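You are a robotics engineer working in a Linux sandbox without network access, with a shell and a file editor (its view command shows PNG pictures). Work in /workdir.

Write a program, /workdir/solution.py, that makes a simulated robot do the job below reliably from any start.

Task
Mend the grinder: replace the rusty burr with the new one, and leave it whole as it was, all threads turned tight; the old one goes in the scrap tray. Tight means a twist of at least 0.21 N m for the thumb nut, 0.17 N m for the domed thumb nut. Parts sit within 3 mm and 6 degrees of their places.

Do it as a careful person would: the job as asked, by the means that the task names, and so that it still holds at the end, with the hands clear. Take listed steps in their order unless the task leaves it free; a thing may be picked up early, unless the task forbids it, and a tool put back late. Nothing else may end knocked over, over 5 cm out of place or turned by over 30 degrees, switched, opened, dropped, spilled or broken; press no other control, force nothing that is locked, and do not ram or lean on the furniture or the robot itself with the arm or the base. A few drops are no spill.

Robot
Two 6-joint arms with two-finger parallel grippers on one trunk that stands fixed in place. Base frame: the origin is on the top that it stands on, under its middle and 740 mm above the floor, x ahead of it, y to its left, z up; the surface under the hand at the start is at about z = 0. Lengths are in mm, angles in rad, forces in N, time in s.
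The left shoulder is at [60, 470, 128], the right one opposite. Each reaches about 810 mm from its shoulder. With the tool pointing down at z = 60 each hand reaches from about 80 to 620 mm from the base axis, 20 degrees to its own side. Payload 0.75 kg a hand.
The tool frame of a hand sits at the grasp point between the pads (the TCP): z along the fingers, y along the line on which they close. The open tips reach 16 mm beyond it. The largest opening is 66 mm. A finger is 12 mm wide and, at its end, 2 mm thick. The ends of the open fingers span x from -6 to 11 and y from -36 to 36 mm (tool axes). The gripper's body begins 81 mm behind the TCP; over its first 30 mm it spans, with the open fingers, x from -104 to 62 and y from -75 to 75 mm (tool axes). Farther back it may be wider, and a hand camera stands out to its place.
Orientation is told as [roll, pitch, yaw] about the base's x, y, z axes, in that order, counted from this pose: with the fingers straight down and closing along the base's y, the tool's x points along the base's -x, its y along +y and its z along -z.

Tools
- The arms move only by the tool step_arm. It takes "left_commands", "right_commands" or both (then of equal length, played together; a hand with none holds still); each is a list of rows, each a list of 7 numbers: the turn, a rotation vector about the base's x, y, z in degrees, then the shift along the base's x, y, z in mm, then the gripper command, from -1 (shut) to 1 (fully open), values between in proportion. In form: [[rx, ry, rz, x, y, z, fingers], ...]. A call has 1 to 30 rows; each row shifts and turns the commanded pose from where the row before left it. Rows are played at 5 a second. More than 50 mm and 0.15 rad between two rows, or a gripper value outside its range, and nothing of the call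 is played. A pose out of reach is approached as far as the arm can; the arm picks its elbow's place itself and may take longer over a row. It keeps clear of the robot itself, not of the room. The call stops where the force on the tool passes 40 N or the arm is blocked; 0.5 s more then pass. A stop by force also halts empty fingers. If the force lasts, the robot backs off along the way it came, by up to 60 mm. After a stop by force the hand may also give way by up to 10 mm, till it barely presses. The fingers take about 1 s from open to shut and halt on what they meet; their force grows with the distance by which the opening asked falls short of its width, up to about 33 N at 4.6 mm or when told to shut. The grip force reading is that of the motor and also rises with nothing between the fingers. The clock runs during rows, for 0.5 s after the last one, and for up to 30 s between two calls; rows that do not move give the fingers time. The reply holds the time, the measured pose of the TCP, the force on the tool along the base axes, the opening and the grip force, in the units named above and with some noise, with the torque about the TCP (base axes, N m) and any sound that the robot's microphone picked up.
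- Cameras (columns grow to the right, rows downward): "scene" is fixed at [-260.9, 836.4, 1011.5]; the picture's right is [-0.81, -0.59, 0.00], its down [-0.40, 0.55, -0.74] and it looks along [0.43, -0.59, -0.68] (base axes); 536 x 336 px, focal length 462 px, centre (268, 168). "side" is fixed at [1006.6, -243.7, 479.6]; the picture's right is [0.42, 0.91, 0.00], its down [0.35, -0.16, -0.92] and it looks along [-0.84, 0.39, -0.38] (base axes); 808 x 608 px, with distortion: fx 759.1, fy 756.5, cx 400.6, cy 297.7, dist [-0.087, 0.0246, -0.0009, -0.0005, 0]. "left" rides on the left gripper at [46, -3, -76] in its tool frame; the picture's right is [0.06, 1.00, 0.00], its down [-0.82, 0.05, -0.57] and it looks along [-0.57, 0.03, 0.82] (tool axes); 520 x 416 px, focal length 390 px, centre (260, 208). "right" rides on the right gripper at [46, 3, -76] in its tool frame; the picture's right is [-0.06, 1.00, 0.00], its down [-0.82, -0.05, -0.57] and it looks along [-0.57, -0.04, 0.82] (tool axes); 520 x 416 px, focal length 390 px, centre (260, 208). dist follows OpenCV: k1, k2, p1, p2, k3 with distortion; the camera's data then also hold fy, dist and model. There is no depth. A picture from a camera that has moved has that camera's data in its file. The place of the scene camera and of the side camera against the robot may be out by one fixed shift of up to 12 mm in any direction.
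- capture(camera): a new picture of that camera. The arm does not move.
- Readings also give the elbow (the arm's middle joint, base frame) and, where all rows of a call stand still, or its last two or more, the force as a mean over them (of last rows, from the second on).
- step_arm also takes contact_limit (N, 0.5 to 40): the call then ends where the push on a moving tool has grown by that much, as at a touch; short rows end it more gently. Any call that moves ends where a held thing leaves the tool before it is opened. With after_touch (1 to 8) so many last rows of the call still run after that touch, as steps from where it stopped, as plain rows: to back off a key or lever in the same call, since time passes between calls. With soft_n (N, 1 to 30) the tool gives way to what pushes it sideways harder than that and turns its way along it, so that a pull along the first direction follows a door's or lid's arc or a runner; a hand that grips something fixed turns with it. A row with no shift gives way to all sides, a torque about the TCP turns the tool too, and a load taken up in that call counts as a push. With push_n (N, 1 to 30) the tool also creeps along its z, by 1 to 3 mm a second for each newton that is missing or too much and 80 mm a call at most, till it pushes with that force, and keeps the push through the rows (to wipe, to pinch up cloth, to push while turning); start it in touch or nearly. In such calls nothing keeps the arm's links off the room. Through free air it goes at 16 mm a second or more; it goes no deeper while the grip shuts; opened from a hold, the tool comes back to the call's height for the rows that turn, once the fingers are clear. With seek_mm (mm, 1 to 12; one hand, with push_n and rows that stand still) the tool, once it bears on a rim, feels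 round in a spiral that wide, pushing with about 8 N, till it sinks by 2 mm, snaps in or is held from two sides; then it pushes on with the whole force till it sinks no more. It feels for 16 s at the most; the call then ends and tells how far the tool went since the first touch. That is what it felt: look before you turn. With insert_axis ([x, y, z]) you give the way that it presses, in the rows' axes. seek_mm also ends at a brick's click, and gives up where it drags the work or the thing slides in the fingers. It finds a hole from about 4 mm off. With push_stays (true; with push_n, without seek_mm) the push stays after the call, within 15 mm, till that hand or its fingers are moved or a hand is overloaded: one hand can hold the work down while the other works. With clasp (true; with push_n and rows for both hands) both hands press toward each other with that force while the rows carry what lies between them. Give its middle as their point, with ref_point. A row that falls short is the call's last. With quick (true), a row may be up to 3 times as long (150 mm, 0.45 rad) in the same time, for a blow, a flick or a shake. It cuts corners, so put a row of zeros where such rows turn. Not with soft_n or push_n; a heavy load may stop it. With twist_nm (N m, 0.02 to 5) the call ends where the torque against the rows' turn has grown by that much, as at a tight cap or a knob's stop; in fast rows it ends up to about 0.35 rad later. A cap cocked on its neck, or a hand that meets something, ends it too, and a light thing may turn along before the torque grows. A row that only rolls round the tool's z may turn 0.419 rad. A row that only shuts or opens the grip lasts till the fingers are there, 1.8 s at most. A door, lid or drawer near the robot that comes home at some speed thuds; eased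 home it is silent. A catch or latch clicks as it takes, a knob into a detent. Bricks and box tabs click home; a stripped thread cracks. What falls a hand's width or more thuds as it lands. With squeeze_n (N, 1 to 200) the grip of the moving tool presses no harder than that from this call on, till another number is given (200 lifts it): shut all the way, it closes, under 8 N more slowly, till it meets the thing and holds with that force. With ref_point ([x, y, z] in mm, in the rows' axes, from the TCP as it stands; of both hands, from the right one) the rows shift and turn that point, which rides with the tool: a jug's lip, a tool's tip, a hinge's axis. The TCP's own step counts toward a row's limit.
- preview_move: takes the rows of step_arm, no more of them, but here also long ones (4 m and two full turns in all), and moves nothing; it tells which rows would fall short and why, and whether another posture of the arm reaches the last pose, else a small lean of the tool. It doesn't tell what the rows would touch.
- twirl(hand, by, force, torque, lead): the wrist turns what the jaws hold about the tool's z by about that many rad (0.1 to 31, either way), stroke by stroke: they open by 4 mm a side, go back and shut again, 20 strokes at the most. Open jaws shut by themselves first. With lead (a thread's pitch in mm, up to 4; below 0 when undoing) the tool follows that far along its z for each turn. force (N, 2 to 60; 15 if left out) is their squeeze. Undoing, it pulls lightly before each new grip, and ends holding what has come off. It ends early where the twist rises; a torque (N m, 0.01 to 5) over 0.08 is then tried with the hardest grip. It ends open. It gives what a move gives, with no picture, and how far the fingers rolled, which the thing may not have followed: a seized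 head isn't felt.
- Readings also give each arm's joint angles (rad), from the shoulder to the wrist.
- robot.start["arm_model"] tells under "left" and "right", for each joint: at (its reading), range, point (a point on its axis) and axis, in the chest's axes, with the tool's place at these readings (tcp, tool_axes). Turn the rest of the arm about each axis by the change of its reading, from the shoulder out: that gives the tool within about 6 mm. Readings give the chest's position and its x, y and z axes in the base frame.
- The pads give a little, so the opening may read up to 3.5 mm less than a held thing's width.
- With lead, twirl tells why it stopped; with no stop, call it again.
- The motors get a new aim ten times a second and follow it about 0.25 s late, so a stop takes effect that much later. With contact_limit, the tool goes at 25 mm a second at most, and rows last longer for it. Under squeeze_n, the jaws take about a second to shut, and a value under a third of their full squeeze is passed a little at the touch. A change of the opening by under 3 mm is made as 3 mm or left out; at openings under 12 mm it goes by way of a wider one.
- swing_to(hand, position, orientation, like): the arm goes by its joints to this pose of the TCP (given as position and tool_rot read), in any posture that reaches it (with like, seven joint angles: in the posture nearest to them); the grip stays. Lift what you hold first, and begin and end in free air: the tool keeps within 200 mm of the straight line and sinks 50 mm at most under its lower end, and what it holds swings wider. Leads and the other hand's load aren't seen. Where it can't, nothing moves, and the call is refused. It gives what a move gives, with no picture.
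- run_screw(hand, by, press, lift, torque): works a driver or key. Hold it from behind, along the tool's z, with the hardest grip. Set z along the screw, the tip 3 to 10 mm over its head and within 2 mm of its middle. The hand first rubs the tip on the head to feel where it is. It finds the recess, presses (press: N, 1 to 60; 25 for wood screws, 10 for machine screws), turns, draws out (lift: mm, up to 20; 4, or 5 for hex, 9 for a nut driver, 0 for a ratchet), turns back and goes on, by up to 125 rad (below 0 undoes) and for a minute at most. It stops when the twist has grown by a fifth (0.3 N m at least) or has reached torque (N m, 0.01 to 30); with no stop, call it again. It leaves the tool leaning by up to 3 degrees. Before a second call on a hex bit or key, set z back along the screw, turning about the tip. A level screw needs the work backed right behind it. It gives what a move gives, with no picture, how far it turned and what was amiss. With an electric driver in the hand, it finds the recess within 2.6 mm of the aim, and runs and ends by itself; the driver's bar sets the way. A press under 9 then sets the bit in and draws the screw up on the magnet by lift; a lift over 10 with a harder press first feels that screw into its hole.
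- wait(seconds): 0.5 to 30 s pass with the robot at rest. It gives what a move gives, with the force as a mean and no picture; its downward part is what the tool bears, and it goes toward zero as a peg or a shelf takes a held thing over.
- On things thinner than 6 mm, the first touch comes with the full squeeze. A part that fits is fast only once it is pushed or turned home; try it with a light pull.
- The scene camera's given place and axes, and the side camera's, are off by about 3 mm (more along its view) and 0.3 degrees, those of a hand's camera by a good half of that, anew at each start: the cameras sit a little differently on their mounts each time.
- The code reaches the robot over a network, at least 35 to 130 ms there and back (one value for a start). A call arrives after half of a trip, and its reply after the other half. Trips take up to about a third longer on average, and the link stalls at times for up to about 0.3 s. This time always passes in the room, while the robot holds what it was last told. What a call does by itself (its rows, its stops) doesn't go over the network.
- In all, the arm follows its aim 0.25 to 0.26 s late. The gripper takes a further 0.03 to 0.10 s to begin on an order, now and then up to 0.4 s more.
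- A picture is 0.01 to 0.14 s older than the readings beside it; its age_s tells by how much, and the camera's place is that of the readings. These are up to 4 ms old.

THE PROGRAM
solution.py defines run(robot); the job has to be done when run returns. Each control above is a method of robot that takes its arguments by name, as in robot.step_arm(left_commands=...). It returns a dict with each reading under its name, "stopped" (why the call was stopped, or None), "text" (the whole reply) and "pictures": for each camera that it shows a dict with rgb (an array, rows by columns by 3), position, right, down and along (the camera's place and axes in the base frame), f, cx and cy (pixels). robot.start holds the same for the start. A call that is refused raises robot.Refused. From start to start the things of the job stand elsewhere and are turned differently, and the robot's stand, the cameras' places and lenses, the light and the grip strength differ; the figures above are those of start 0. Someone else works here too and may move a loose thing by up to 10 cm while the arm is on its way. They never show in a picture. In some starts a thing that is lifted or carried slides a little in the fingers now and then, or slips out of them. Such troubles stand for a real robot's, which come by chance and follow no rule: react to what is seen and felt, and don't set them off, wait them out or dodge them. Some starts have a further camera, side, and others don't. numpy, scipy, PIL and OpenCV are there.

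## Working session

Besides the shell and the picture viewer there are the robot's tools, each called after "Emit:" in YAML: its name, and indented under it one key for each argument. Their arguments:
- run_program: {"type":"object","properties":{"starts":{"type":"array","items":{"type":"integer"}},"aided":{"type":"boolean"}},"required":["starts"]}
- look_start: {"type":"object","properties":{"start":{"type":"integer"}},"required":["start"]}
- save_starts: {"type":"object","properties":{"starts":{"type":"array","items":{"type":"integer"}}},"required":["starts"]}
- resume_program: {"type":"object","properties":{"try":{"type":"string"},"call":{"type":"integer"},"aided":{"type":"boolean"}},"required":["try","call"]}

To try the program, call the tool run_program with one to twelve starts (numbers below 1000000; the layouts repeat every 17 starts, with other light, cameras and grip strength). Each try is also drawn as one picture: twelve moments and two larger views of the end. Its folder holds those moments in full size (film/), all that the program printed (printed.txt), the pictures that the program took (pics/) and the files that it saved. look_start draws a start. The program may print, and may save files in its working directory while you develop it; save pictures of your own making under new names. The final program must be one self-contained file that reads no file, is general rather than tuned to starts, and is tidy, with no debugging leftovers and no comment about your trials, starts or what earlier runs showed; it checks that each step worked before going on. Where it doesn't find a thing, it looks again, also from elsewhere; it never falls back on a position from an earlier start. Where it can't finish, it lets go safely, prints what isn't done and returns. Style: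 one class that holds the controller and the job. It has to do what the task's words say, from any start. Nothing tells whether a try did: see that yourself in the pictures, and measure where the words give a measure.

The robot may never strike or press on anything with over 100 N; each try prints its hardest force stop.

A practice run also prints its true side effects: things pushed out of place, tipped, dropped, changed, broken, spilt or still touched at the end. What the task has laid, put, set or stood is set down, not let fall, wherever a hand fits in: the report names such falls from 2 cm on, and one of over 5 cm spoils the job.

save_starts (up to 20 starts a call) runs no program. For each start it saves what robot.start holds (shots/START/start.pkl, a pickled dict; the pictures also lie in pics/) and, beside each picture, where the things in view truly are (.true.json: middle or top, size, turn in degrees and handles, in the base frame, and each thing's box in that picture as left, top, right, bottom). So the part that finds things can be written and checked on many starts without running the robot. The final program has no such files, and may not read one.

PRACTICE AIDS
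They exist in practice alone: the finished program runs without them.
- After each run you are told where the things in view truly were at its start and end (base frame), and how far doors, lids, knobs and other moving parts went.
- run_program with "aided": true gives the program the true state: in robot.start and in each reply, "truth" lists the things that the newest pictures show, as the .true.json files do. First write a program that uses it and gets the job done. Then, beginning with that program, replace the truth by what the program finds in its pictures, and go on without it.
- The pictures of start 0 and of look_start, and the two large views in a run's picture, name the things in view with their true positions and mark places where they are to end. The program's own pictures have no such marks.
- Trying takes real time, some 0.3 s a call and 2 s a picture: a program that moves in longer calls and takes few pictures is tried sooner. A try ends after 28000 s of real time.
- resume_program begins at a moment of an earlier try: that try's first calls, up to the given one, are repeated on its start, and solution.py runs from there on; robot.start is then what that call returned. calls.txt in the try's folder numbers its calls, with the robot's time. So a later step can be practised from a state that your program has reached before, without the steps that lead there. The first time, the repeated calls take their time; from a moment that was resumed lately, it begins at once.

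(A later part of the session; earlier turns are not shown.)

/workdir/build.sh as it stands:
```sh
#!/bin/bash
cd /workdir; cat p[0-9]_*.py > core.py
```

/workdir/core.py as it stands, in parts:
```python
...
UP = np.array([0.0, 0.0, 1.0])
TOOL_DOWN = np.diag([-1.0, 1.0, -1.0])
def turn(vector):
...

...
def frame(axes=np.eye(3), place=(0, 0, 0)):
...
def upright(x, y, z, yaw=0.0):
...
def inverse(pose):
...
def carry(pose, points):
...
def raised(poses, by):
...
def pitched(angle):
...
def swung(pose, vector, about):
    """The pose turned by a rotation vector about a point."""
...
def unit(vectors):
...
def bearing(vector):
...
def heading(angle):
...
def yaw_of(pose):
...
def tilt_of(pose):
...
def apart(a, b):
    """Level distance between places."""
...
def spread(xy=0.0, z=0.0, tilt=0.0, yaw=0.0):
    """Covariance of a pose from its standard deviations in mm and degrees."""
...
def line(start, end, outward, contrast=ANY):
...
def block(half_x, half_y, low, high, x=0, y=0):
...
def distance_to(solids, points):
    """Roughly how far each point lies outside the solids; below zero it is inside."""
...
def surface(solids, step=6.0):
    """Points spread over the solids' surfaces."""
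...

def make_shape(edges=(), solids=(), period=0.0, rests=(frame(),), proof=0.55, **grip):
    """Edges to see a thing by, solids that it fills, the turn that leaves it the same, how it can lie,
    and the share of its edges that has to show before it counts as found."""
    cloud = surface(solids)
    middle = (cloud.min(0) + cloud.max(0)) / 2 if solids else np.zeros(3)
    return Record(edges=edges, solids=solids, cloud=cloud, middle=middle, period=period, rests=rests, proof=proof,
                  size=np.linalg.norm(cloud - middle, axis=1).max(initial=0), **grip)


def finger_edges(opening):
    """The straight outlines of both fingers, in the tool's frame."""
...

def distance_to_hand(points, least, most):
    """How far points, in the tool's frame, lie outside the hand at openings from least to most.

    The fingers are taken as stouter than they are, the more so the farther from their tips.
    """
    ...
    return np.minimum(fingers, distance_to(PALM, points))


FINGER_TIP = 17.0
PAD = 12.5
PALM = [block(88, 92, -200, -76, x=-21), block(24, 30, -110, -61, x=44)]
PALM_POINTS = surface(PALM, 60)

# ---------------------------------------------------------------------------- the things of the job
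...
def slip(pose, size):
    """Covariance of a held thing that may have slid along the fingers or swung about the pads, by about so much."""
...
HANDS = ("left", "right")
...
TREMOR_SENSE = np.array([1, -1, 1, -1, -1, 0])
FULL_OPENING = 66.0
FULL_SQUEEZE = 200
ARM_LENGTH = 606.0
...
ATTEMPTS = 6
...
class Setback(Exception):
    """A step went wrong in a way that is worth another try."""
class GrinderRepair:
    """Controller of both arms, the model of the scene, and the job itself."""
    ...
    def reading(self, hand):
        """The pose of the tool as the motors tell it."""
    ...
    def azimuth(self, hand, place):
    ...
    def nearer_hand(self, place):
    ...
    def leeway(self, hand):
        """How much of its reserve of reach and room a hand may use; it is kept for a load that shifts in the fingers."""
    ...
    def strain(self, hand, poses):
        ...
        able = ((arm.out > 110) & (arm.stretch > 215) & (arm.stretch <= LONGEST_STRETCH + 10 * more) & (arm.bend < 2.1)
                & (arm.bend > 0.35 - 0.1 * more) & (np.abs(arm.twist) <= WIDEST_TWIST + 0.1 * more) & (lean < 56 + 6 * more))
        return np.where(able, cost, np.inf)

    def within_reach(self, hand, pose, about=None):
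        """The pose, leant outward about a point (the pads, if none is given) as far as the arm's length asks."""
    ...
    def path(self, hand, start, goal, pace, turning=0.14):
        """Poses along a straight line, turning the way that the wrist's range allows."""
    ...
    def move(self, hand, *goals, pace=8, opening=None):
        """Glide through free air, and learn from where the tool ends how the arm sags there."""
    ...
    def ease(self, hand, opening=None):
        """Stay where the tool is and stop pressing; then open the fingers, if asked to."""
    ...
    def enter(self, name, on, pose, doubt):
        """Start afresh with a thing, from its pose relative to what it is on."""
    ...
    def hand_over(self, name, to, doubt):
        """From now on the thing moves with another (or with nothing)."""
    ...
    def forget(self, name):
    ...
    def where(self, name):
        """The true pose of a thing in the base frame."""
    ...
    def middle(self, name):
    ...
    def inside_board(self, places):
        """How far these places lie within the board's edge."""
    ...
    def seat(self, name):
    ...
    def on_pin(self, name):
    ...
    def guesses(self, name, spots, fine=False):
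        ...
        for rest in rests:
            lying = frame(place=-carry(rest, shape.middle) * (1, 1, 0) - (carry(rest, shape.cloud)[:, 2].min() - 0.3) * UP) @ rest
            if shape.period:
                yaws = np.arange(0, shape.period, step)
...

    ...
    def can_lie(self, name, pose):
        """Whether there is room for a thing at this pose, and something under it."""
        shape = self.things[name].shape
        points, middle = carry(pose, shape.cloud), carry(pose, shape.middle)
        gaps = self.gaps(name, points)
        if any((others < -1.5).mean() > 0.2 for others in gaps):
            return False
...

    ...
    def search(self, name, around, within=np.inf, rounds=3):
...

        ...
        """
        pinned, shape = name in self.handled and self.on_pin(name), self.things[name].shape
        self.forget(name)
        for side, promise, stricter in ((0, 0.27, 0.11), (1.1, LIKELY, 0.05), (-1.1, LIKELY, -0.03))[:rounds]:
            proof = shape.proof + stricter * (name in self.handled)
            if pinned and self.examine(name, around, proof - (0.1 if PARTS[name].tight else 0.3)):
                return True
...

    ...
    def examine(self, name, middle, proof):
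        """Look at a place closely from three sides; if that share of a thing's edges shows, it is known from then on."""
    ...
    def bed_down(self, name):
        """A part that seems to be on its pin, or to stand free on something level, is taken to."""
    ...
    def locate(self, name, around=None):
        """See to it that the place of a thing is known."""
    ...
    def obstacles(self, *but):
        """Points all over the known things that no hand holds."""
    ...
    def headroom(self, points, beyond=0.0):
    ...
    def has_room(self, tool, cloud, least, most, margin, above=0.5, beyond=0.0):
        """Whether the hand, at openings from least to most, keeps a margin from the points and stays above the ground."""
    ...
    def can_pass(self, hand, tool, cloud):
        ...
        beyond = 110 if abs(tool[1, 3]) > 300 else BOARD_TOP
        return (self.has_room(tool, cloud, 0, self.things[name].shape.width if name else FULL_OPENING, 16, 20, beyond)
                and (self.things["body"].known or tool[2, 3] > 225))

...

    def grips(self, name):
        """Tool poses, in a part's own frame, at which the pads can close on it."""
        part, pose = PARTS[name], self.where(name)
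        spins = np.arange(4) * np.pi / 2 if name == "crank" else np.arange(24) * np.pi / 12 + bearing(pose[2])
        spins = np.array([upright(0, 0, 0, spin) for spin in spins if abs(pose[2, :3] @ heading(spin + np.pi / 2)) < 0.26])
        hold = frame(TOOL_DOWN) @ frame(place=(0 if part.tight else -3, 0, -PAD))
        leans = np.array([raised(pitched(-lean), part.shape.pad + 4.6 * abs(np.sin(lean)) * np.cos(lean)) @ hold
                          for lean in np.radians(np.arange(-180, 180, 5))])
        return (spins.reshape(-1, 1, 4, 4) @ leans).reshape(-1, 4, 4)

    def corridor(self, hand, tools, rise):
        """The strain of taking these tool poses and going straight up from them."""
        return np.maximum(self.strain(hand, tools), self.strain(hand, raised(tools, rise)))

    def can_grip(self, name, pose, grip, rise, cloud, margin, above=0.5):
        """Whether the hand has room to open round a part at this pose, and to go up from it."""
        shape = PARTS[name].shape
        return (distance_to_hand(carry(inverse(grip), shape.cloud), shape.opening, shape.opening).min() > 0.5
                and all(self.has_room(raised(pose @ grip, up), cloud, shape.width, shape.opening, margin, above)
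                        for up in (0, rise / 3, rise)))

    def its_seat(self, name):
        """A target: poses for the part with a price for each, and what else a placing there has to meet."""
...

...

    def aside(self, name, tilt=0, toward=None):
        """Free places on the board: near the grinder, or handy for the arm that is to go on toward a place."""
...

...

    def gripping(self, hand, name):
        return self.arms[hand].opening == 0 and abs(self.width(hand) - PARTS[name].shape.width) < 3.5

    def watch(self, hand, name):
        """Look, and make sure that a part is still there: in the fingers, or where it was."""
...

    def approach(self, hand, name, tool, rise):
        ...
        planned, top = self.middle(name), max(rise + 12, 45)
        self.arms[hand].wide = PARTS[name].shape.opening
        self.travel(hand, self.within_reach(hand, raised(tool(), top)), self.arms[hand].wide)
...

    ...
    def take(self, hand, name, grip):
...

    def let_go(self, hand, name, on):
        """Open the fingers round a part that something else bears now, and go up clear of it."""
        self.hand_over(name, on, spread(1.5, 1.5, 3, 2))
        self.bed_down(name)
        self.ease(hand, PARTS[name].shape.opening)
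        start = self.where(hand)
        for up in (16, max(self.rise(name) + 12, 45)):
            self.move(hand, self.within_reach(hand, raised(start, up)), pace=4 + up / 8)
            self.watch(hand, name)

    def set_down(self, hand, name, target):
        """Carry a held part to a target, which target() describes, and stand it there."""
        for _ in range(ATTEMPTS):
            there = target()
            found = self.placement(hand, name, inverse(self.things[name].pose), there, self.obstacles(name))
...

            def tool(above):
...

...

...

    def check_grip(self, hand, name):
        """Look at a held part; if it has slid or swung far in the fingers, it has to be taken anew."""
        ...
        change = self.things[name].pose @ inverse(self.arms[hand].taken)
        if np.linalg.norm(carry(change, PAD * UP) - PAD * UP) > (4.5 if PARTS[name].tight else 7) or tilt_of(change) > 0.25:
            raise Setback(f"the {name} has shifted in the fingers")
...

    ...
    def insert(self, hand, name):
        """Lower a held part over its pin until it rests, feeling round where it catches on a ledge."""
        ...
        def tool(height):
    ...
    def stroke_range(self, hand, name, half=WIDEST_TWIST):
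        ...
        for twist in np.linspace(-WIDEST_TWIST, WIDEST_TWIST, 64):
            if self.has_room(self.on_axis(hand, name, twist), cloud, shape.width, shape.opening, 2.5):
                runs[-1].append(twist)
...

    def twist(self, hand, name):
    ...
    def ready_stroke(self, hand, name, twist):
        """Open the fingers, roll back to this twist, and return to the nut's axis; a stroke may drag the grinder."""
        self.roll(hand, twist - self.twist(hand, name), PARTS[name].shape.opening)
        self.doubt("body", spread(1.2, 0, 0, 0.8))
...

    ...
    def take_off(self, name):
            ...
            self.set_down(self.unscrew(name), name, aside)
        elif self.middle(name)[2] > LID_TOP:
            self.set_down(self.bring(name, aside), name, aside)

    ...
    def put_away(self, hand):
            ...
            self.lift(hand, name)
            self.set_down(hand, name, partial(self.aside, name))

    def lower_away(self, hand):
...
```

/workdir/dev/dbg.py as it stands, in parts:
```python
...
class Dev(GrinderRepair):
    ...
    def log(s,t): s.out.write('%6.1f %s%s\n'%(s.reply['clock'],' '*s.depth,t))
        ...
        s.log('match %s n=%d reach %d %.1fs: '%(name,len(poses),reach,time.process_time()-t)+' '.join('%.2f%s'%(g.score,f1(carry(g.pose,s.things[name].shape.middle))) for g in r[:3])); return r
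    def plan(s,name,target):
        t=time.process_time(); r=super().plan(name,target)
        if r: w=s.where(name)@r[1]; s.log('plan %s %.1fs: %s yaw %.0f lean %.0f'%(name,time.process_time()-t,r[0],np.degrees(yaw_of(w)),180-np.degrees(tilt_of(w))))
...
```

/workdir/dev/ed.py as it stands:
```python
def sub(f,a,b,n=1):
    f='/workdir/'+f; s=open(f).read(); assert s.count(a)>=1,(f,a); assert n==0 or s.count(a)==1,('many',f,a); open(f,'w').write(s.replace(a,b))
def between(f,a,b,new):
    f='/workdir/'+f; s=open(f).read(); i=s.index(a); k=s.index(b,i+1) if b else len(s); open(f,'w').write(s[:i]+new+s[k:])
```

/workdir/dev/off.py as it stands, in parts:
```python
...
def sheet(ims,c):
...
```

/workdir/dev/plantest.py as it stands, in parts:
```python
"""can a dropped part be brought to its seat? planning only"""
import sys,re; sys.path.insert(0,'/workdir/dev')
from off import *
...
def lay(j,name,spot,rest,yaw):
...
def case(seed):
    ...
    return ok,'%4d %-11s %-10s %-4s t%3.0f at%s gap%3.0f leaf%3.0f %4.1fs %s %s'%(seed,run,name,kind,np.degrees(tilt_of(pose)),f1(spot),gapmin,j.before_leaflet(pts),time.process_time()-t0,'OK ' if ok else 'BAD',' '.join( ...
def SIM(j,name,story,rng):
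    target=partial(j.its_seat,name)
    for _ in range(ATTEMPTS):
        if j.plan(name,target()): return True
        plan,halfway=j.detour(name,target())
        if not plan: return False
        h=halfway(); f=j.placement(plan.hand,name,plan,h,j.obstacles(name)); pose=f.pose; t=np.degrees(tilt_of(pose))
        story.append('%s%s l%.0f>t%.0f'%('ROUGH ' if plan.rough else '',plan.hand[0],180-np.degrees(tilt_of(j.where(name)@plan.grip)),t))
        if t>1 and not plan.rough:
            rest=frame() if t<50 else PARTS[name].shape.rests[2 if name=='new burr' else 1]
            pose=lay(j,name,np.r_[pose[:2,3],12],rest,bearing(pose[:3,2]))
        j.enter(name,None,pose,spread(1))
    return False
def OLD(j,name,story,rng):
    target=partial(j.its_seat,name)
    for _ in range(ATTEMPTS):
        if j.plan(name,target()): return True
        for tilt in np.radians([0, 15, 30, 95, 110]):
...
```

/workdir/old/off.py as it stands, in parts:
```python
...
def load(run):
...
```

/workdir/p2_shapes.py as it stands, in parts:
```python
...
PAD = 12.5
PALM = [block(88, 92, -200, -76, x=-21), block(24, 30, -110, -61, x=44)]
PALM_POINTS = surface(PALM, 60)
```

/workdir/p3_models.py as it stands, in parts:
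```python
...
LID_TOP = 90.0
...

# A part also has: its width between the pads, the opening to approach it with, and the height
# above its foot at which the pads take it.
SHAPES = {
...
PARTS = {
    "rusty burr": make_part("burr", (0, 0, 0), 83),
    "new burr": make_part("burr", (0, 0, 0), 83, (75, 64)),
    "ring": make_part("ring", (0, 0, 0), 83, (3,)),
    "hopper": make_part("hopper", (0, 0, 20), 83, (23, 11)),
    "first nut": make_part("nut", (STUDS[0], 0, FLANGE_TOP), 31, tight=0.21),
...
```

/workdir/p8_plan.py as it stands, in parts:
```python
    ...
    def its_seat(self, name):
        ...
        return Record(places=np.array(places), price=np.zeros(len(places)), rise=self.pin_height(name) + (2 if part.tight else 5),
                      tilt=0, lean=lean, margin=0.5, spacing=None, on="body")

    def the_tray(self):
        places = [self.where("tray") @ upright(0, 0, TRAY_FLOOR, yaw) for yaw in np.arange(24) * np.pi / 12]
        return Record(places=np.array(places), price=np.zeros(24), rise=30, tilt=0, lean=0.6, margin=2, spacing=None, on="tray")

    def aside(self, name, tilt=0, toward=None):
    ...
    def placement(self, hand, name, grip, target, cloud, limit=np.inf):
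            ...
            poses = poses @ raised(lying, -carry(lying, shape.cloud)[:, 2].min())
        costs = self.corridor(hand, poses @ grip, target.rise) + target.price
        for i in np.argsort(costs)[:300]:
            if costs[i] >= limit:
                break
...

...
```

```bash
cd /workdir && cat > /tmp/e4.py <<'E'
import sys,re; sys.path.insert(0,'/workdir/dev')
from ed import *
f='p2_shapes.py'
between(f,"def distance_to_hand(","FINGER_TIP = 17.0",'''def beside_fingers(points):
    """How far points, in the tool's frame, lie outside the space that the closing fingers sweep.

    The fingers are taken as stouter than they are, the more so the farther from their tips.
    """
    x, up = points[:, 0], FINGER_TIP - points[:, 2]
    return np.max([x - 8.2 - 0.25 * up, -1.9 - 0.4 * up - x, -up, up - 100], 0)


def distance_to_hand(points, least, most):
    """How far points, in the tool's frame, lie outside the hand at openings from least to most."""
    y, up = np.abs(points[:, 1]), FINGER_TIP - points[:, 2]
    fingers = np.max([y - most / 2 - 2 - 0.46 * up, least / 2 - y, beside_fingers(points)], 0)
    return np.minimum(fingers, distance_to(PALM, points))


def span(shape, grip):
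    """How wide a thing is between the pads in this grip, and how far they open to get round it."""
    points = carry(inverse(grip), shape.cloud)
    width = 2 * np.abs(points[beside_fingers(points) < 1, 1]).max(initial=0)
    return width, min(width + GAPE, FULL_OPENING)


def resting(shape, attitude):
    """A thing in this attitude on level ground, with its middle over the origin."""
    lying = frame(attitude[:3, :3])
    return frame(place=-carry(lying, shape.middle) * (1, 1, 0) - (carry(lying, shape.cloud)[:, 2].min() - 0.3) * UP) @ lying


FULL_OPENING = 66.0
GAPE = 10.5
''')
sub(f,"PAD = 12.5\n","PAD = 12.5\n# The tool's pose, fingers down, with the middle of its pads at the origin.\nPINCH = frame(TOOL_DOWN) @ frame(place=(-3, 0, -PAD))\n")
sub(f,"proof=0.55, **grip):","proof=0.55, holds=(), **grip):")
sub(f,'''    and the share of its edges that has to show before it counts as found."""''','''    the share of its edges that has to show before it counts as found, and where to pinch it if not in the middle."""''')
sub(f,"size=np.linalg.norm(cloud - middle, axis=1).max(initial=0), **grip)","size=np.linalg.norm(cloud - middle, axis=1).max(initial=0), holds=holds or [middle], **grip)")
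sub('p5_arm.py',"FULL_OPENING = 66.0\n","")
sub('p5_arm.py',"& (lean < 56 + 6 * more))","& (lean < 56 + 6 * more)\n                & (np.abs(poses[..., 2, 1]) < 0.27 + 0.25 * more))")
f='p3_models.py'
s=open('/workdir/'+f).read(); s=re.sub(r' opening=\d+,','',s); open('/workdir/'+f,'w').write(s)
sub(f,"# A part also has: its width between the pads, the opening to approach it with, and the height\n# above its foot at which the pads take it.","# A part also has its width between the pads, and the height above its foot at which they take it.")
sub(f,"frame(turn((2.8, 0, 0)))), width=20.7, pad=6.5),","frame(turn((2.8, 0, 0)))), holds=[(0, 0, 6), (0, -70, 25)],\n        width=20.7, pad=6.5),")
f='p7_find.py'
sub(f,'''            lying = frame(place=-carry(rest, shape.middle) * (1, 1, 0) - (carry(rest, shape.cloud)[:, 2].min() - 0.3) * UP) @ rest
''','''            lying = resting(shape, rest) if name in self.handled else rest
''')
sub(f,'''        pinned, shape = name in self.handled and self.on_pin(name), self.things[name].shape
''','''        shape = self.things[name].shape
        pinned = name in self.handled and self.on_pin(name)
        lay_there = pinned or name in self.handled and self.headroom(carry(self.where(name), shape.cloud)) < 8
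''')
sub(f,'''            if pinned and self.examine(name, around, proof - (0.1 if PARTS[name].tight else 0.3)):''','''            if lay_there and self.examine(name, around, proof - pinned * (0.1 if PARTS[name].tight else 0.3)):''')
f='p8_plan.py'
sub(f,"self.things[name].shape.width if name else FULL_OPENING","self.width(hand) if name else FULL_OPENING")
between(f,"    def grips(self","    def corridor(",'''    def grips(self, name):
        """Tool poses, in a part's own frame, at which the pads close squarely on it."""
        part, pose = PARTS[name], self.where(name)
        spins = np.arange(4) * np.pi / 2 if name == "crank" else np.arange(24) * np.pi / 12 + bearing(pose[2])
        spins = np.array([upright(0, 0, 0, spin) for spin in spins if abs(pose[2, :3] @ heading(spin + np.pi / 2)) < 0.26])
        hold = PINCH @ frame(place=(3 * bool(part.tight), 0, 0))
        leans = np.array([raised(pitched(-lean), part.shape.pad + 4.6 * abs(np.sin(lean)) * np.cos(lean)) @ hold
                          for lean in np.radians(np.arange(-180, 180, 5))])
        return (spins.reshape(-1, 1, 4, 4) @ leans).reshape(-1, 4, 4)

    def pinches(self, name):
        """Tool poses, in a part's own frame, that close on it any way round; they do for moving it to a better place."""
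        pose = self.where(name)
        yaws, leans = np.arange(24) * np.pi / 12 + bearing(pose[:, 2]), np.radians(np.arange(-50, 51, 10))
        return inverse(pose) @ np.array([upright(*point + up * UP, yaw) @ pitched(lean) @ PINCH for point, up, yaw, lean
                                         in product(carry(pose, PARTS[name].shape.holds), (0, 3), yaws, leans)])

''')
between(f,"        shape = PARTS[name].shape\n        return (distance_to_hand(carry(inverse(grip)","    def its_seat(",'''        shape = PARTS[name].shape
        width, opening = span(shape, grip)
        return (distance_to_hand(carry(inverse(grip), shape.cloud), opening, opening).min() > 0.5
                and all(self.has_room(raised(pose @ grip, up), cloud, width, opening, margin, above) for up in (0, rise / 3, rise)))

''')
between(f,"    def aside(self",None,'''    def aside(self, name, tilt=0, toward=None, attitude=frame()):
        """Free places on the board: near the grinder, or handy for the arm that is to go on toward a place."""
        spots = carry(self.where("board"), list(product(range(-350, 351, 20), range(-110, 111, 20), [0])))
        taken = cKDTree(np.vstack([self.obstacles(name), *self.keep_off])[:, :2])
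        from_grinder = apart(spots, self.where("body")[:3, 3])
        free = (taken.query(spots[:, :2])[0] > PARTS[name].shape.width / 2 + 30) & (from_grinder > 135)
        spots, price = spots[free], from_grinder[free] / 80
        if toward is not None:
            price += (np.maximum(apart(spots, self.arms[self.nearer_hand(toward)].shoulder) - 530, 0) / 20) ** 2
        turned = np.array([upright(0, 0, 0, yaw) for yaw in np.arange(12) * np.pi / 6]) @ attitude
        places = np.array([upright(*spot) for spot in spots])[:, None] @ turned
        return Record(places=places.reshape(-1, 4, 4), price=np.repeat(price, 12), rise=30, tilt=tilt, lean=np.pi,
                      margin=10, spacing=26, on=None)

    def righting(self, name, poses):
        """For poses at which a part lies tipped over: the tool poses that would stand it up, and their strain."""
        top = bearing(poses[0, :3, 2])
        ways = [upright(*carry(poses[0], PARTS[name].shape.holds[-1]), top + yaw) @ pitched(lean) @ PINCH
                for yaw, lean in ((np.pi, -0.96), (0, 0.75))][:1]
        tools = poses @ inverse(poses[0]) @ ways[0]
        return tools, np.minimum(*(self.corridor(hand, tools, 20) for hand in HANDS))

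    def placement(self, hand, name, grip, target, cloud, limit=np.inf):
        """The easiest pose at the target for a part in this grip, with its cost, if one costs less than the limit."""
        shape, poses = PARTS[name].shape, target.places
        if np.pi - tilt_of(grip) > target.lean + 0.1 * self.leeway(hand):
            return None
        if target.tilt:
            spin = yaw_of(grip)
            lying = resting(shape, pitched(np.copysign(target.tilt, grip[:3, 2] @ heading(spin))) @ upright(0, 0, 0, -spin))
            if carry(lying, shape.cloud)[:, 2].max() > shape.width + 25:
                return None
            poses = poses @ lying
        if abs((poses[0] @ grip)[2, 2]) < 0.45 or abs((poses[0] @ grip)[2, 1]) > 0.55:
            return None
        costs, tipped_over = self.corridor(hand, poses @ grip, target.rise) + target.price, tilt_of(poses[0]) > 1
        if tipped_over:
            next_tools, strain = self.righting(name, poses)
            costs += np.minimum(strain, 100)
        for i in np.argsort(costs)[:300]:
            if costs[i] >= limit:
                break
            if target.spacing and (self.inside_board(carry(poses[i], shape.cloud)).min() < 16 or distance_to(
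                    shape.solids, carry(inverse(poses[i]), np.vstack([cloud, *self.keep_off]))).min() < target.spacing):
                continue
            if tipped_over and not self.has_room(next_tools[i], cloud, 0, FULL_OPENING, 8, -np.inf):
                continue
            if self.can_grip(name, poses[i], grip, target.rise, cloud, target.margin - 2 * self.leeway(hand), -3):
                return Record(pose=poses[i], cost=costs[i])
        return None

    def plan(self, name, target, rough=False):
        """The hand and the grip that bring a part from where it lies to a target most easily, if any do."""
        pose, rise, cloud = self.where(name), self.rise(name), self.obstacles(name)
        grips = self.pinches(name) if rough else self.grips(name)
        # The camera sees best how a long part is turned where the fingers close along its x; slanting faces slip.
        price = 4 * np.abs(grips[:, 1, 1]) * bool(PARTS[name].shape.period) + 4 * np.abs(np.sin(2 * np.arcsin(0.999 * grips[:, 2, 1])))
        options = [(cost, hand, grip) for hand in HANDS for cost, grip in zip(self.corridor(hand, pose @ grips, rise) + price, grips)]
        best, plan, placings = np.inf, None, 0
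        for cost, hand, grip in sorted(options, key=lambda option: option[0]):
            if cost + target.price.min() >= best or placings > (8 if target.spacing else 200):
                break
            if self.can_grip(name, pose, grip, rise, cloud, -1.5 if rough else 0.5):
                cost += 0 if self.on_pin(name) or self.can_grip(name, pose, grip, rise, cloud, 5) else 3
                found = self.placement(hand, name, grip, target, cloud, best - cost)
                if found:
                    best, plan = cost + found.cost, (hand, grip)
                placings += plan is not None
        return plan

    def as_it_lies(self, name):
        """What describes the free places for a part that keeps its present tilt."""
        return partial(self.aside, name, attitude=resting(PARTS[name].shape, self.where(name)))

    def detour(self, name, toward):
        """A half-way target for a part that can't go to its place at once, and the plan for that.

        It is let go as nearly upright as can be; failing that, it is laid where it is easier to get at.
        """
        tilts = [tilt for tilt in np.radians([0, 15, 30, 95, 110]) if tilt < max(tilt_of(self.where(name)) - 0.7, 0.1)]
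        stages = [partial(self.aside, name, tilt, toward) for tilt in tilts] + [self.as_it_lies(name)]
        for rough, stage in product((False, True), stages):
            plan = self.plan(name, stage(), rough)
            if plan:
                return stage, plan
        raise Setback(f"the fingers can't get at the {name}")

''')
f='p9_job.py'
between(f,"    def gripping(","    def watch(",'''    def square_in(self, hand, name):
        return abs(self.width(hand) - PARTS[name].shape.width) < 3.5

    def gripping(self, hand, name):
        """Whether the shut fingers have a part between them, and not just its pin."""
        return self.arms[hand].opening == 0 and (self.square_in(hand, name) if self.on_pin(name) else self.width(hand) > 5)

''')
sub(f,"self.arms[hand].wide = PARTS[name].shape.opening","self.arms[hand].wide = span(PARTS[name].shape, inverse(self.where(name)) @ tool())[1]")
between(f,"    def let_go(","    def set_down(",'''    def let_go(self, hand, name, on):
        """Open the fingers round a part that something else bears now, and go up clear of it; a tilted one settles anew."""
        self.hand_over(name, on, spread(1.5, 1.5, 3, 2))
        self.bed_down(name)
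        if tilt_of(self.where(name)) > 0.2 and not self.on_pin(name):
            self.forget(name)
        self.ease(hand, self.arms[hand].wide)
        start = self.where(hand)
        for up in (16, max(self.rise(name) + 12, 45)):
            self.move(hand, self.within_reach(hand, raised(start, up)), pace=4 + up / 8)
            if self.things[name].known:
                self.watch(hand, name)

''')
between(f,"        for _ in range(ATTEMPTS):\n            self.locate(name)\n            plan =","    def check_grip(",'''        for _ in range(ATTEMPTS):
            self.locate(name)
            plan = self.plan(name, target())
            if plan:
                self.take(plan[0], name, plan[1])
                return plan[0]
            halfway, (hand, grip) = self.detour(name, target().places[0, :3, 3])
            self.take(hand, name, grip)
            self.set_down(hand, name, halfway)
        raise Setback(f"no grip brings the {name} to its place")

''')
sub(f,'''        if np.linalg.norm(carry(change, PAD * UP) - PAD * UP) > (4.5 if PARTS[name].tight else 7) or tilt_of(change) > 0.25:''','''        slid = np.linalg.norm(carry(change, PAD * UP) - PAD * UP)
        if slid > (4.5 if PARTS[name].tight else 7) or tilt_of(change) > 0.25 or not self.square_in(hand, name):''')
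sub(f,"cloud, shape.width, shape.opening, 2.5)","cloud, shape.width, shape.width + GAPE, 2.5)")
sub(f,"twist - self.twist(hand, name), PARTS[name].shape.opening)","twist - self.twist(hand, name), PARTS[name].shape.width + GAPE)")
sub(f,'''        elif self.middle(name)[2] > LID_TOP:
''','''        elif tilt_of(self.where(name)) > 0.2 or apart(self.middle(name), self.where("body")[:3, 3]) < 115:
''')
sub(f,'''            self.set_down(hand, name, partial(self.aside, name))
''','''            stands = self.placement(hand, name, inverse(self.things[name].pose), self.aside(name), self.obstacles(name))
            self.set_down(hand, name, partial(self.aside, name) if stands else self.as_it_lies(name))
''')
f='dev/plantest.py'
between(f,"def SIM(","def OLD(",'''def SIM(j,name,story,rng):
    target=partial(j.its_seat,name)
    for _ in range(ATTEMPTS):
        if j.plan(name,target()): return True
        try: halfway,(hand,grip)=j.detour(name,target().places[0,:3,3])
        except Setback: return False
        rough=not np.isclose(j.grips(name),grip).all((1,2)).any()
        pose=j.placement(hand,name,grip,halfway(),j.obstacles(name)).pose; t=np.degrees(tilt_of(pose))
        story.append('%s%s l%.0f>t%.0f'%('ROUGH ' if rough else '',hand[0],180-np.degrees(tilt_of(j.where(name)@grip)),t))
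        sh=PARTS[name].shape; m=carry(pose,sh.middle); m[2]=12
        if t<50: pose=lay(j,name,m,frame(),yaw_of(pose))
        elif halfway().tilt:
            if name=='crank': pose=upright(*m)@resting(sh,swung(pose,unit(np.cross(UP,pose[:3,2]))*np.radians(90-t),m))
            else: pose=lay(j,name,m,sh.rests[2 if name=='new burr' else 1],bearing(pose[:3,2]))
        j.enter(name,None,pose,spread(1))
    return False
''')
sub('dev/dbg.py',"""    def plan(s,name,target):
        t=time.process_time(); r=super().plan(name,target)""","""    def plan(s,name,target,rough=False):
        t=time.process_time(); r=super().plan(name,target,rough); s.log('target tilt %.0f/%.0f rough %d'%(np.degrees(target.tilt),np.degrees(tilt_of(target.places[0])),rough))""")
sub('dev/exam.py',"r'> examine\\((.*?), \\[(.*?)\\], (.*?)\\)\\n(.*?)< examine","r'> examine\\(([a-z ]*), \\[([^]]*)\\], ([\\d.]*)\\)\\n(.*?)< examine")
E
python3 /tmp/e4.py && ./build.sh && grep -n "\.opening" core.py | grep shape; time timeout 560 python3 dev/plantest.py 100
```

```text
89 100
   3 018_start2  first nut  near t 90 at[431.9 83.1 12.0] gap 10 leaf 59  1.5s BAD 
   4 017_start13 domed nut  near t 90 at[381.8 267.7 12.0] gap  4 leaf115  5.0s OK  ROUGH l l30>t90 l l40>t0 l l10>t0
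  23 017_start14 new burr   near t180 at[428.1 96.6 12.0] gap  3 leaf 65  3.9s BAD 
  32 018_start2  domed nut  home t 90 at[204.3 -1.5 12.0] gap 64 leaf282  4.6s BAD l l20>t15 l l35>t0 l l35>t0 l l35>t0 l l35>t0 l l35>t0
  50 017_start14 first nut  near t180 at[404.3 -95.7 12.0] gap 30 leaf 84  6.4s OK  r l30>t95 r l45>t0 r l10>t0
  52 018_start10 domed nut  lid  t125 at[273.1 -26.1 90.0] gap  6 leaf248  6.4s BAD l l33>t125 l l20>t125 l l20>t125 l l20>t125 l l20>t125 l l20>t125
  54 018_start4  first nut  home t180 at[476.5 125.3 12.0] gap 56 leaf  8  1.1s BAD 
  69 018_start10 new burr   near t180 at[416.9 -86.4 12.0] gap 17 leaf 72 25.0s OK  r l0>t180 r l35>t95 l l40>t15
  74 017_start13 ring       near t 90 at[435.8 148.3 12.0] gap  2 leaf 58  1.7s BAD 
  76 017_start14 crank      near t160 at[429.3 90.4 12.0] gap  4 leaf 66  7.2s BAD ROUGH l l0>t160 l l0>t160 l l0>t160 l l0>t160 l l0>t160 l l0>t160
  80 017_start14 domed nut  lid  t  0 at[284.6 16.2 90.0] gap  2 leaf237  3.7s BAD 
  89 018_start10 first nut  near t180 at[426.1 -9.7 12.0] gap 31 leaf 59  2.2s BAD 
  93 017_start13 domed nut  near t 90 at[476.8 232.0 12.0] gap 30 leaf 18  0.7s BAD 
  95 018_start10 second nut lid  t180 at[308.7 5.2 90.0] gap  4 leaf208  8.5s BAD 
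  96 017_start14 first nut  home t180 at[178.9 10.4 12.0] gap 32 leaf310  9.4s OK  r l35>t95 r l40>t0 r l10>t0
real	3m32.437s
user	6m59.093s
sys	0m0.473s
```

```bash
cd /workdir && python3 - <<'E'
import sys; sys.path.insert(0,'/workdir/dev')
from off import *
import json
ims=[]
for d in sorted(glob.glob('/workdir/shots/*/start.pkl'))[:17]:
    st=pickle.load(open(d,'rb'))
    if 'side' not in st['pictures']: continue
    j=GrinderRepair(Record(start=st)); p=st['pictures']['side']; R=np.array([p[k] for k in('right','down','along')])
    h='right'; P=carry(j.reading(h),np.vstack([surface(PALM,12)])); loc=(P-p['position'])@R.T
    K=np.array([[p['f'],0,p['cx']],[0,p.get('fy',p['f']),p['cy']],[0,0,1]]); uv=cv2.projectPoints(loc,np.zeros(3),np.zeros(3),K,np.array(p.get('dist',np.zeros(5)),float))[0][:,0]
    c=uv.mean(0).astype(int); im=cv2.resize(np.ascontiguousarray(p['rgb'][:,:,::-1]),None,fx=2,fy=2,interpolation=cv2.INTER_CUBIC)
    for k,cen,half in PALM:
        cs=np.array(list(product((-1,1),repeat=3)))*half+cen; u=cv2.projectPoints((carry(j.reading(h),cs)-p['position'])@R.T,np.zeros(3),np.zeros(3),K,np.array(p.get('dist',np.zeros(5)),float))[0][:,0]*2
        for a in range(8):
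            for b in (1,2,4):
                if a&b==0: cv2.line(im,tuple(u[a].astype(int)),tuple(u[a|b].astype(int)),(0,255,0),1)
    if c[1]>20 and 100<c[0]<im.shape[1]/2-100: ims.append(im[max(2*c[1]-200,0):2*c[1]+300,max(2*c[0]-250,0):2*c[0]+250])
sheet(ims[:3],3)
E
```

```text
(no output)
```

View /workdir/v/a.png

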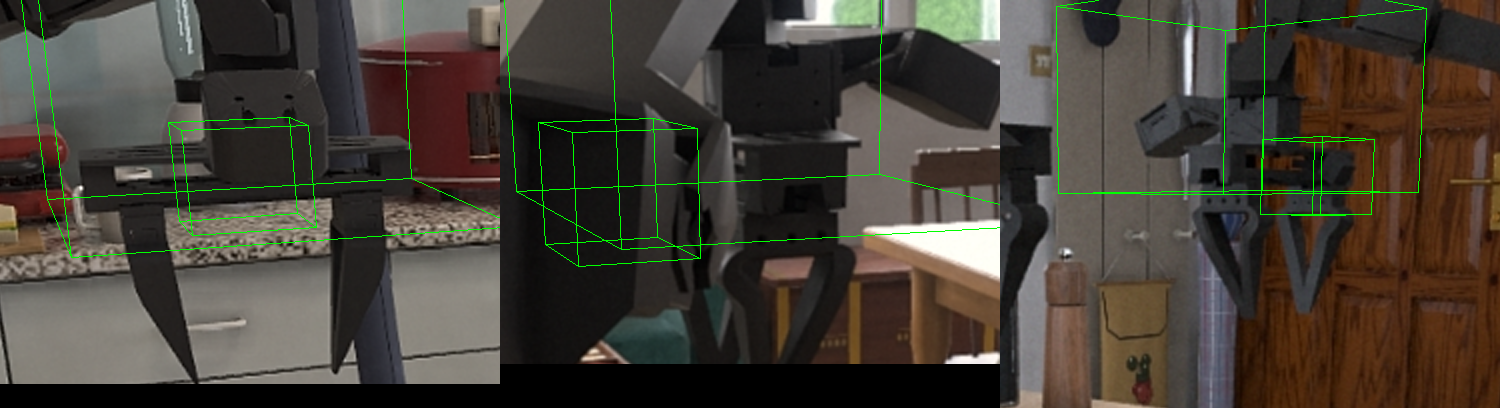

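```bash
cd /workdir && cat > /tmp/palm.py <<'E'
import sys; sys.path.insert(0,'/workdir/dev')
from off import *
PALM=[block(32, 82, -122, -76), block(36, 40, -200, -76), block(42, 30, -165, -95, x=-67), block(24, 30, -110, -61, x=44)]
ims=[]
for d in sorted(glob.glob('/workdir/shots/*/start.pkl')):
    st=pickle.load(open(d,'rb'))
    if 'side' not in st['pictures']: continue
    j=GrinderRepair(Record(start=st)); p=st['pictures']['side']; R=np.array([p[k] for k in('right','down','along')])
    K=np.array([[p['f'],0,p['cx']],[0,p.get('fy',p['f']),p['cy']],[0,0,1]])
    for h in HANDS:
        pr=lambda P: cv2.projectPoints((carry(j.reading(h),P)-p['position'])@R.T,np.zeros(3),np.zeros(3),K,np.array(p.get('dist',np.zeros(5)),float))[0][:,0]
        c=pr(np.array([[-20,0,-90.]]))[0].astype(int); im=cv2.resize((255*(p['rgb'][:,:,::-1]/255.)**.6).astype(np.uint8),None,fx=2,fy=2,interpolation=cv2.INTER_CUBIC)
        for (k,cen,half),col in zip(PALM,((0,255,0),(0,255,255),(255,255,0),(0,0,255))):
            u=pr(np.array(list(product((-1,1),repeat=3)))*half+cen)*2
            for a in range(8):
                for b in (1,2,4):
                    if a&b==0: cv2.line(im,tuple(u[a].astype(int)),tuple(u[a|b].astype(int)),col,1)
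        for e in finger_edges(66):
            u=pr(np.array(e[2:4]))*2; cv2.line(im,tuple(u[0].astype(int)),tuple(u[1].astype(int)),(255,0,255),1)
        if c[1]>70 and 100<c[0]<im.shape[1]/2-100: ims.append(im[max(2*c[1]-200,0):2*c[1]+210,max(2*c[0]-210,0):2*c[0]+210])
print(len(ims)); sheet(ims[:8],4)
E
python3 /tmp/palm.py
```

```text
26
```

View /workdir/v/a.png

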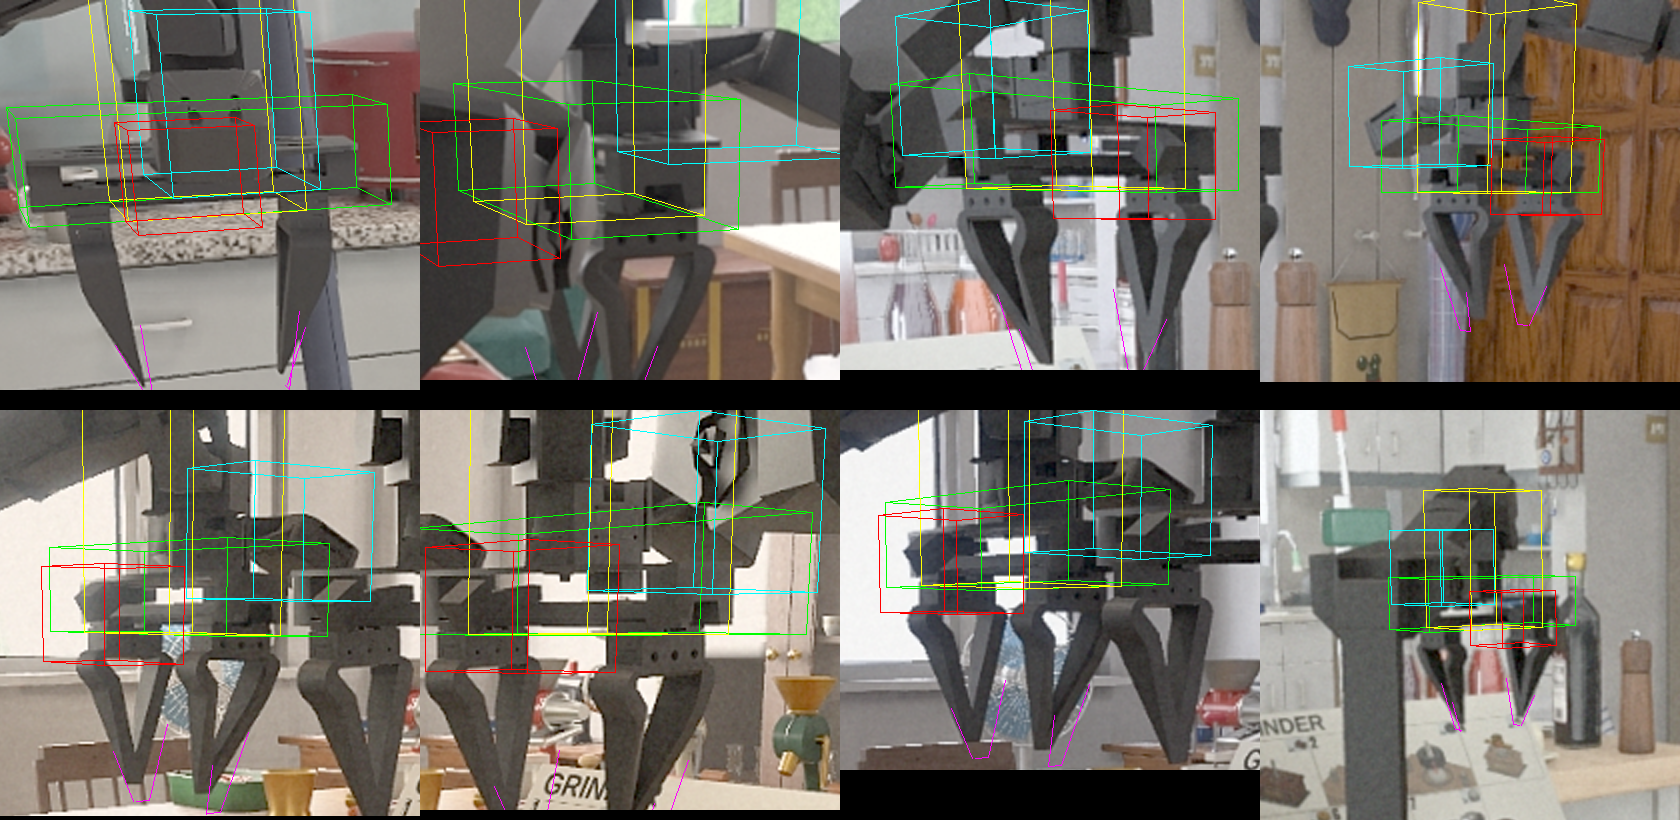

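```bash
cd /workdir && cat > /tmp/e5.py <<'E'
import sys,re; sys.path.insert(0,'/workdir/dev')
from ed import *
sub('p2_shapes.py',"PALM = [block(88, 92, -200, -76, x=-21), block(24, 30, -110, -61, x=44)]\nPALM_POINTS = surface(PALM, 60)","PALM = [block(30, 80, -118, -76), block(36, 40, -235, -76), block(42, 28, -145, -90, x=-67), block(22, 28, -110, -61, x=44)]\nPALM_POINTS = surface(PALM, 200)")
f='p8_plan.py'
between(f,"    def righting(","    def placement(",'''    def next_tools(self, name, poses):
        """The tool poses that would take a part up again from poses of one tilt: from above, or so as to stand it up."""
        hold = carry(poses[0], PARTS[name].shape.holds[-1])
        if tilt_of(poses[0]) > 1:
            return poses @ inverse(poses[0]) @ upright(*hold, bearing(-poses[0, :3, 2])) @ pitched(-0.87) @ PINCH
        return np.array([upright(*hold, self.azimuth(self.nearer_hand(hold), hold)) @ PINCH]) + (poses - poses[0]) * (0, 0, 0, 1)

''')
sub(f,'''        costs, tipped_over = self.corridor(hand, poses @ grip, target.rise) + target.price, tilt_of(poses[0]) > 1
        if tipped_over:
            next_tools, strain = self.righting(name, poses)
            costs += np.minimum(strain, 100)
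''','''        costs, tipped_over = self.corridor(hand, poses @ grip, target.rise) + target.price, tilt_of(poses[0]) > 1
        if tipped_over:
            next_tools = self.next_tools(name, poses)
            costs += np.min([*(self.corridor(either, next_tools, 20) for either in HANDS), np.full(len(poses), 100)], 0)
''')
E
python3 /tmp/e5.py && ./build.sh && cat > /tmp/t.py <<'E'
import sys; sys.path.insert(0,'/workdir/dev')
import plantest; from plantest import *
def SIM2(j,name,story,rng):
    target=partial(j.its_seat,name); print(name,'seat',j.seat(name)[:3,3],'lean',target().lean)
    for _ in range(3):
        P=j.where(name); print(' at',P[:3,3],'tilt',np.degrees(tilt_of(P)),'top',np.degrees(bearing(P[:3,2])))
        G=j.grips(name); cl=j.obstacles(name)
        for h in HANDS:
            c=j.corridor(h,P@G,j.rise(name)); ok=[i for i in np.flatnonzero(c<np.inf) if j.can_grip(name,P,G[i],j.rise(name),cl,.5)]
            print('  ',h,'reach',(c<np.inf).sum(),'room',len(ok),sorted({round(180-np.degrees(tilt_of(G[i]))) for i in ok}))
        if j.plan(name,target()): return True
        try: halfway,(hand,grip)=j.detour(name,target().places[0,:3,3])
        except Setback: return False
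        j.enter(name,None,j.placement(hand,name,grip,halfway(),j.obstacles(name)).pose,spread(1))
    return False
plantest.SIM=SIM2
for s in sys.argv[1:]: print(plantest.case(int(s)))
E
python3 /tmp/t.py 32 52 76
```

```text
domed nut seat [338.32 102.05 166.  ] lean 0.1
 at [208.31   8.04  24.17] tilt 89.99999999999999 top -112.94431049285372
   left reach 104 room 40 [60, 65, 70, 75, 80, 85, 90, 95, 100, 105, 110]
   right reach 36 room 18 [60, 65, 70, 75, 80, 85, 90, 95, 100, 105]
 at [390.44 244.09  15.08] tilt 15.000000000000018 top -30.00000000000003
   left reach 450 room 126 [0, 5, 10, 15, 20, 25, 30, 35, 40, 45, 50, 55, 60, 65]
   right reach 0 room 0 []
(True, '  32 018_start2  domed nut  home t 90 at[204.3 -1.5 12.0] gap 64 leaf282  4.8s OK  ')
domed nut seat [321.7  -41.34 166.  ] lean 0.1
 at [272.73 -34.58 107.76] tilt 125.00000000000001 top 87.70638265528214
   left reach 50 room 2 [90, 95]
   right reach 84 room 0 []
 at [272.41  89.15  29.76] tilt 125.00000000000001 top 147.70638265528214
   left reach 92 room 38 [75, 80, 85, 90, 95, 100, 105, 110, 115, 120, 125]
   right reach 34 room 10 [95, 100, 105, 110, 115]
 at [209.03  56.41  17.97] tilt 29.999999999999993 top -120.00000000000001
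   left reach 192 room 68 [0, 5, 10, 15, 20, 25, 30, 35, 40, 45, 50, 55, 60, 65, 70, 75, 80, 85]
   right reach 83 room 20 [0, 5, 10, 15, 20, 25, 30, 35]
(True, '  52 018_start10 domed nut  lid  t125 at[273.1 -26.1 90.0] gap  6 leaf248  8.7s OK  ')
crank seat [336.2   42.21 154.  ] lean 0.46
 at [441.85  66.9   70.87] tilt 160.42818263663048 top -61.89321863279748
   left reach 9 room 0 []
   right reach 0 room 0 []
 at [252.18 156.81  28.22] tilt 109.99999999999999 top 59.999999999999986
   left reach 44 room 0 []
   right reach 4 room 0 []
 at [293.9 144.2  15.3] tilt 15.00000000000007 top 29.999999999999986
   left reach 62 room 4 [15, 20, 25, 30]
   right reach 12 room 0 []
(True, '  76 017_start14 crank      near t160 at[429.3 90.4 12.0] gap  4 leaf 66 19.6s OK  ')
```

```bash
cd /workdir && cat > /tmp/e6.py <<'E'
import sys,re; sys.path.insert(0,'/workdir/dev')
from ed import *
f='p8_plan.py'
between(f,"    def next_tools(","    def placement(",'''    def next_tools(self, name, poses):
        """The tool poses that would take a part up again from poses of one tilt: from above, or so as to stand it up."""
        shape = PARTS[name].shape
        if tilt_of(poses[0]) < 1:
            return raised(PINCH + poses * (0, 0, 0, 1) - frame() * (0, 0, 0, 1), shape.pad)
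        return poses @ inverse(poses[0]) @ upright(*carry(poses[0], shape.holds[-1]), bearing(-poses[0, :3, 2])) @ pitched(-0.87) @ PINCH

''')
sub(f,"            return raised(PINCH + poses * (0, 0, 0, 1) - frame() * (0, 0, 0, 1), shape.pad)\n","            return np.array([frame(TOOL_DOWN, place + (shape.pad + PAD) * UP) for place in poses[:, :3, 3]])\n")
sub(f,'''        costs, tipped_over = self.corridor(hand, poses @ grip, target.rise) + target.price, tilt_of(poses[0]) > 1
        if tipped_over:
''','''        costs = self.corridor(hand, poses @ grip, target.rise) + target.price
        if target.halfway:
''')
sub(f,"if tipped_over and not self.has_room","if target.halfway and not self.has_room")
sub(f,"margin=10, spacing=26, on=None)","margin=10, spacing=26, halfway=toward is not None, on=None)")
sub(f,'''spacing=None, on="body")''','''spacing=None, halfway=False, on="body")''')
sub(f,'''lean=0.6, margin=2, spacing=None, on="tray")''','''lean=0.6, margin=2, spacing=None,
                      halfway=False, on="tray")''')
sub(f,'''return partial(self.aside, name, attitude=resting(PARTS[name].shape, self.where(name)))''','''return partial(self.aside, name, 0, self.seat(name)[:3, 3], resting(PARTS[name].shape, self.where(name)))''')
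sub(f,"return np.array([frame(TOOL_DOWN, place + (shape.pad + PAD) * UP) for place in poses[:, :3, 3]])","tools = poses.copy()\n            tools[:, :3, :3] = TOOL_DOWN\n            return raised(tools, shape.pad + PAD)")
E
python3 /tmp/e6.py && ./build.sh && time timeout 570 python3 dev/plantest.py 150
```

```text
144 150
  80 017_start14 domed nut  lid  t  0 at[284.6 16.2 90.0] gap  2 leaf237  7.0s BAD 
  95 018_start10 second nut lid  t180 at[308.7 5.2 90.0] gap  4 leaf208 16.3s BAD 
 109 018_start10 crank      near t160 at[321.8 -161.3 12.0] gap  4 leaf152 23.7s BAD r l40>t160 r l0>t160 r l0>t160 r l0>t160 r l0>t160 r l0>t160
 113 018_start2  first nut  lid  t  0 at[380.7 112.4 90.0] gap  2 leaf138  4.8s BAD 
 120 017_start13 first nut  lid  t  0 at[386.5 206.2 90.0] gap  2 leaf140  4.8s BAD 
 123 017_start14 new burr   near t  0 at[464.1 57.5 12.0] gap  3 leaf 23  1.6s BAD 
real	9m16.984s
user	17m45.781s
sys	0m0.686s
```

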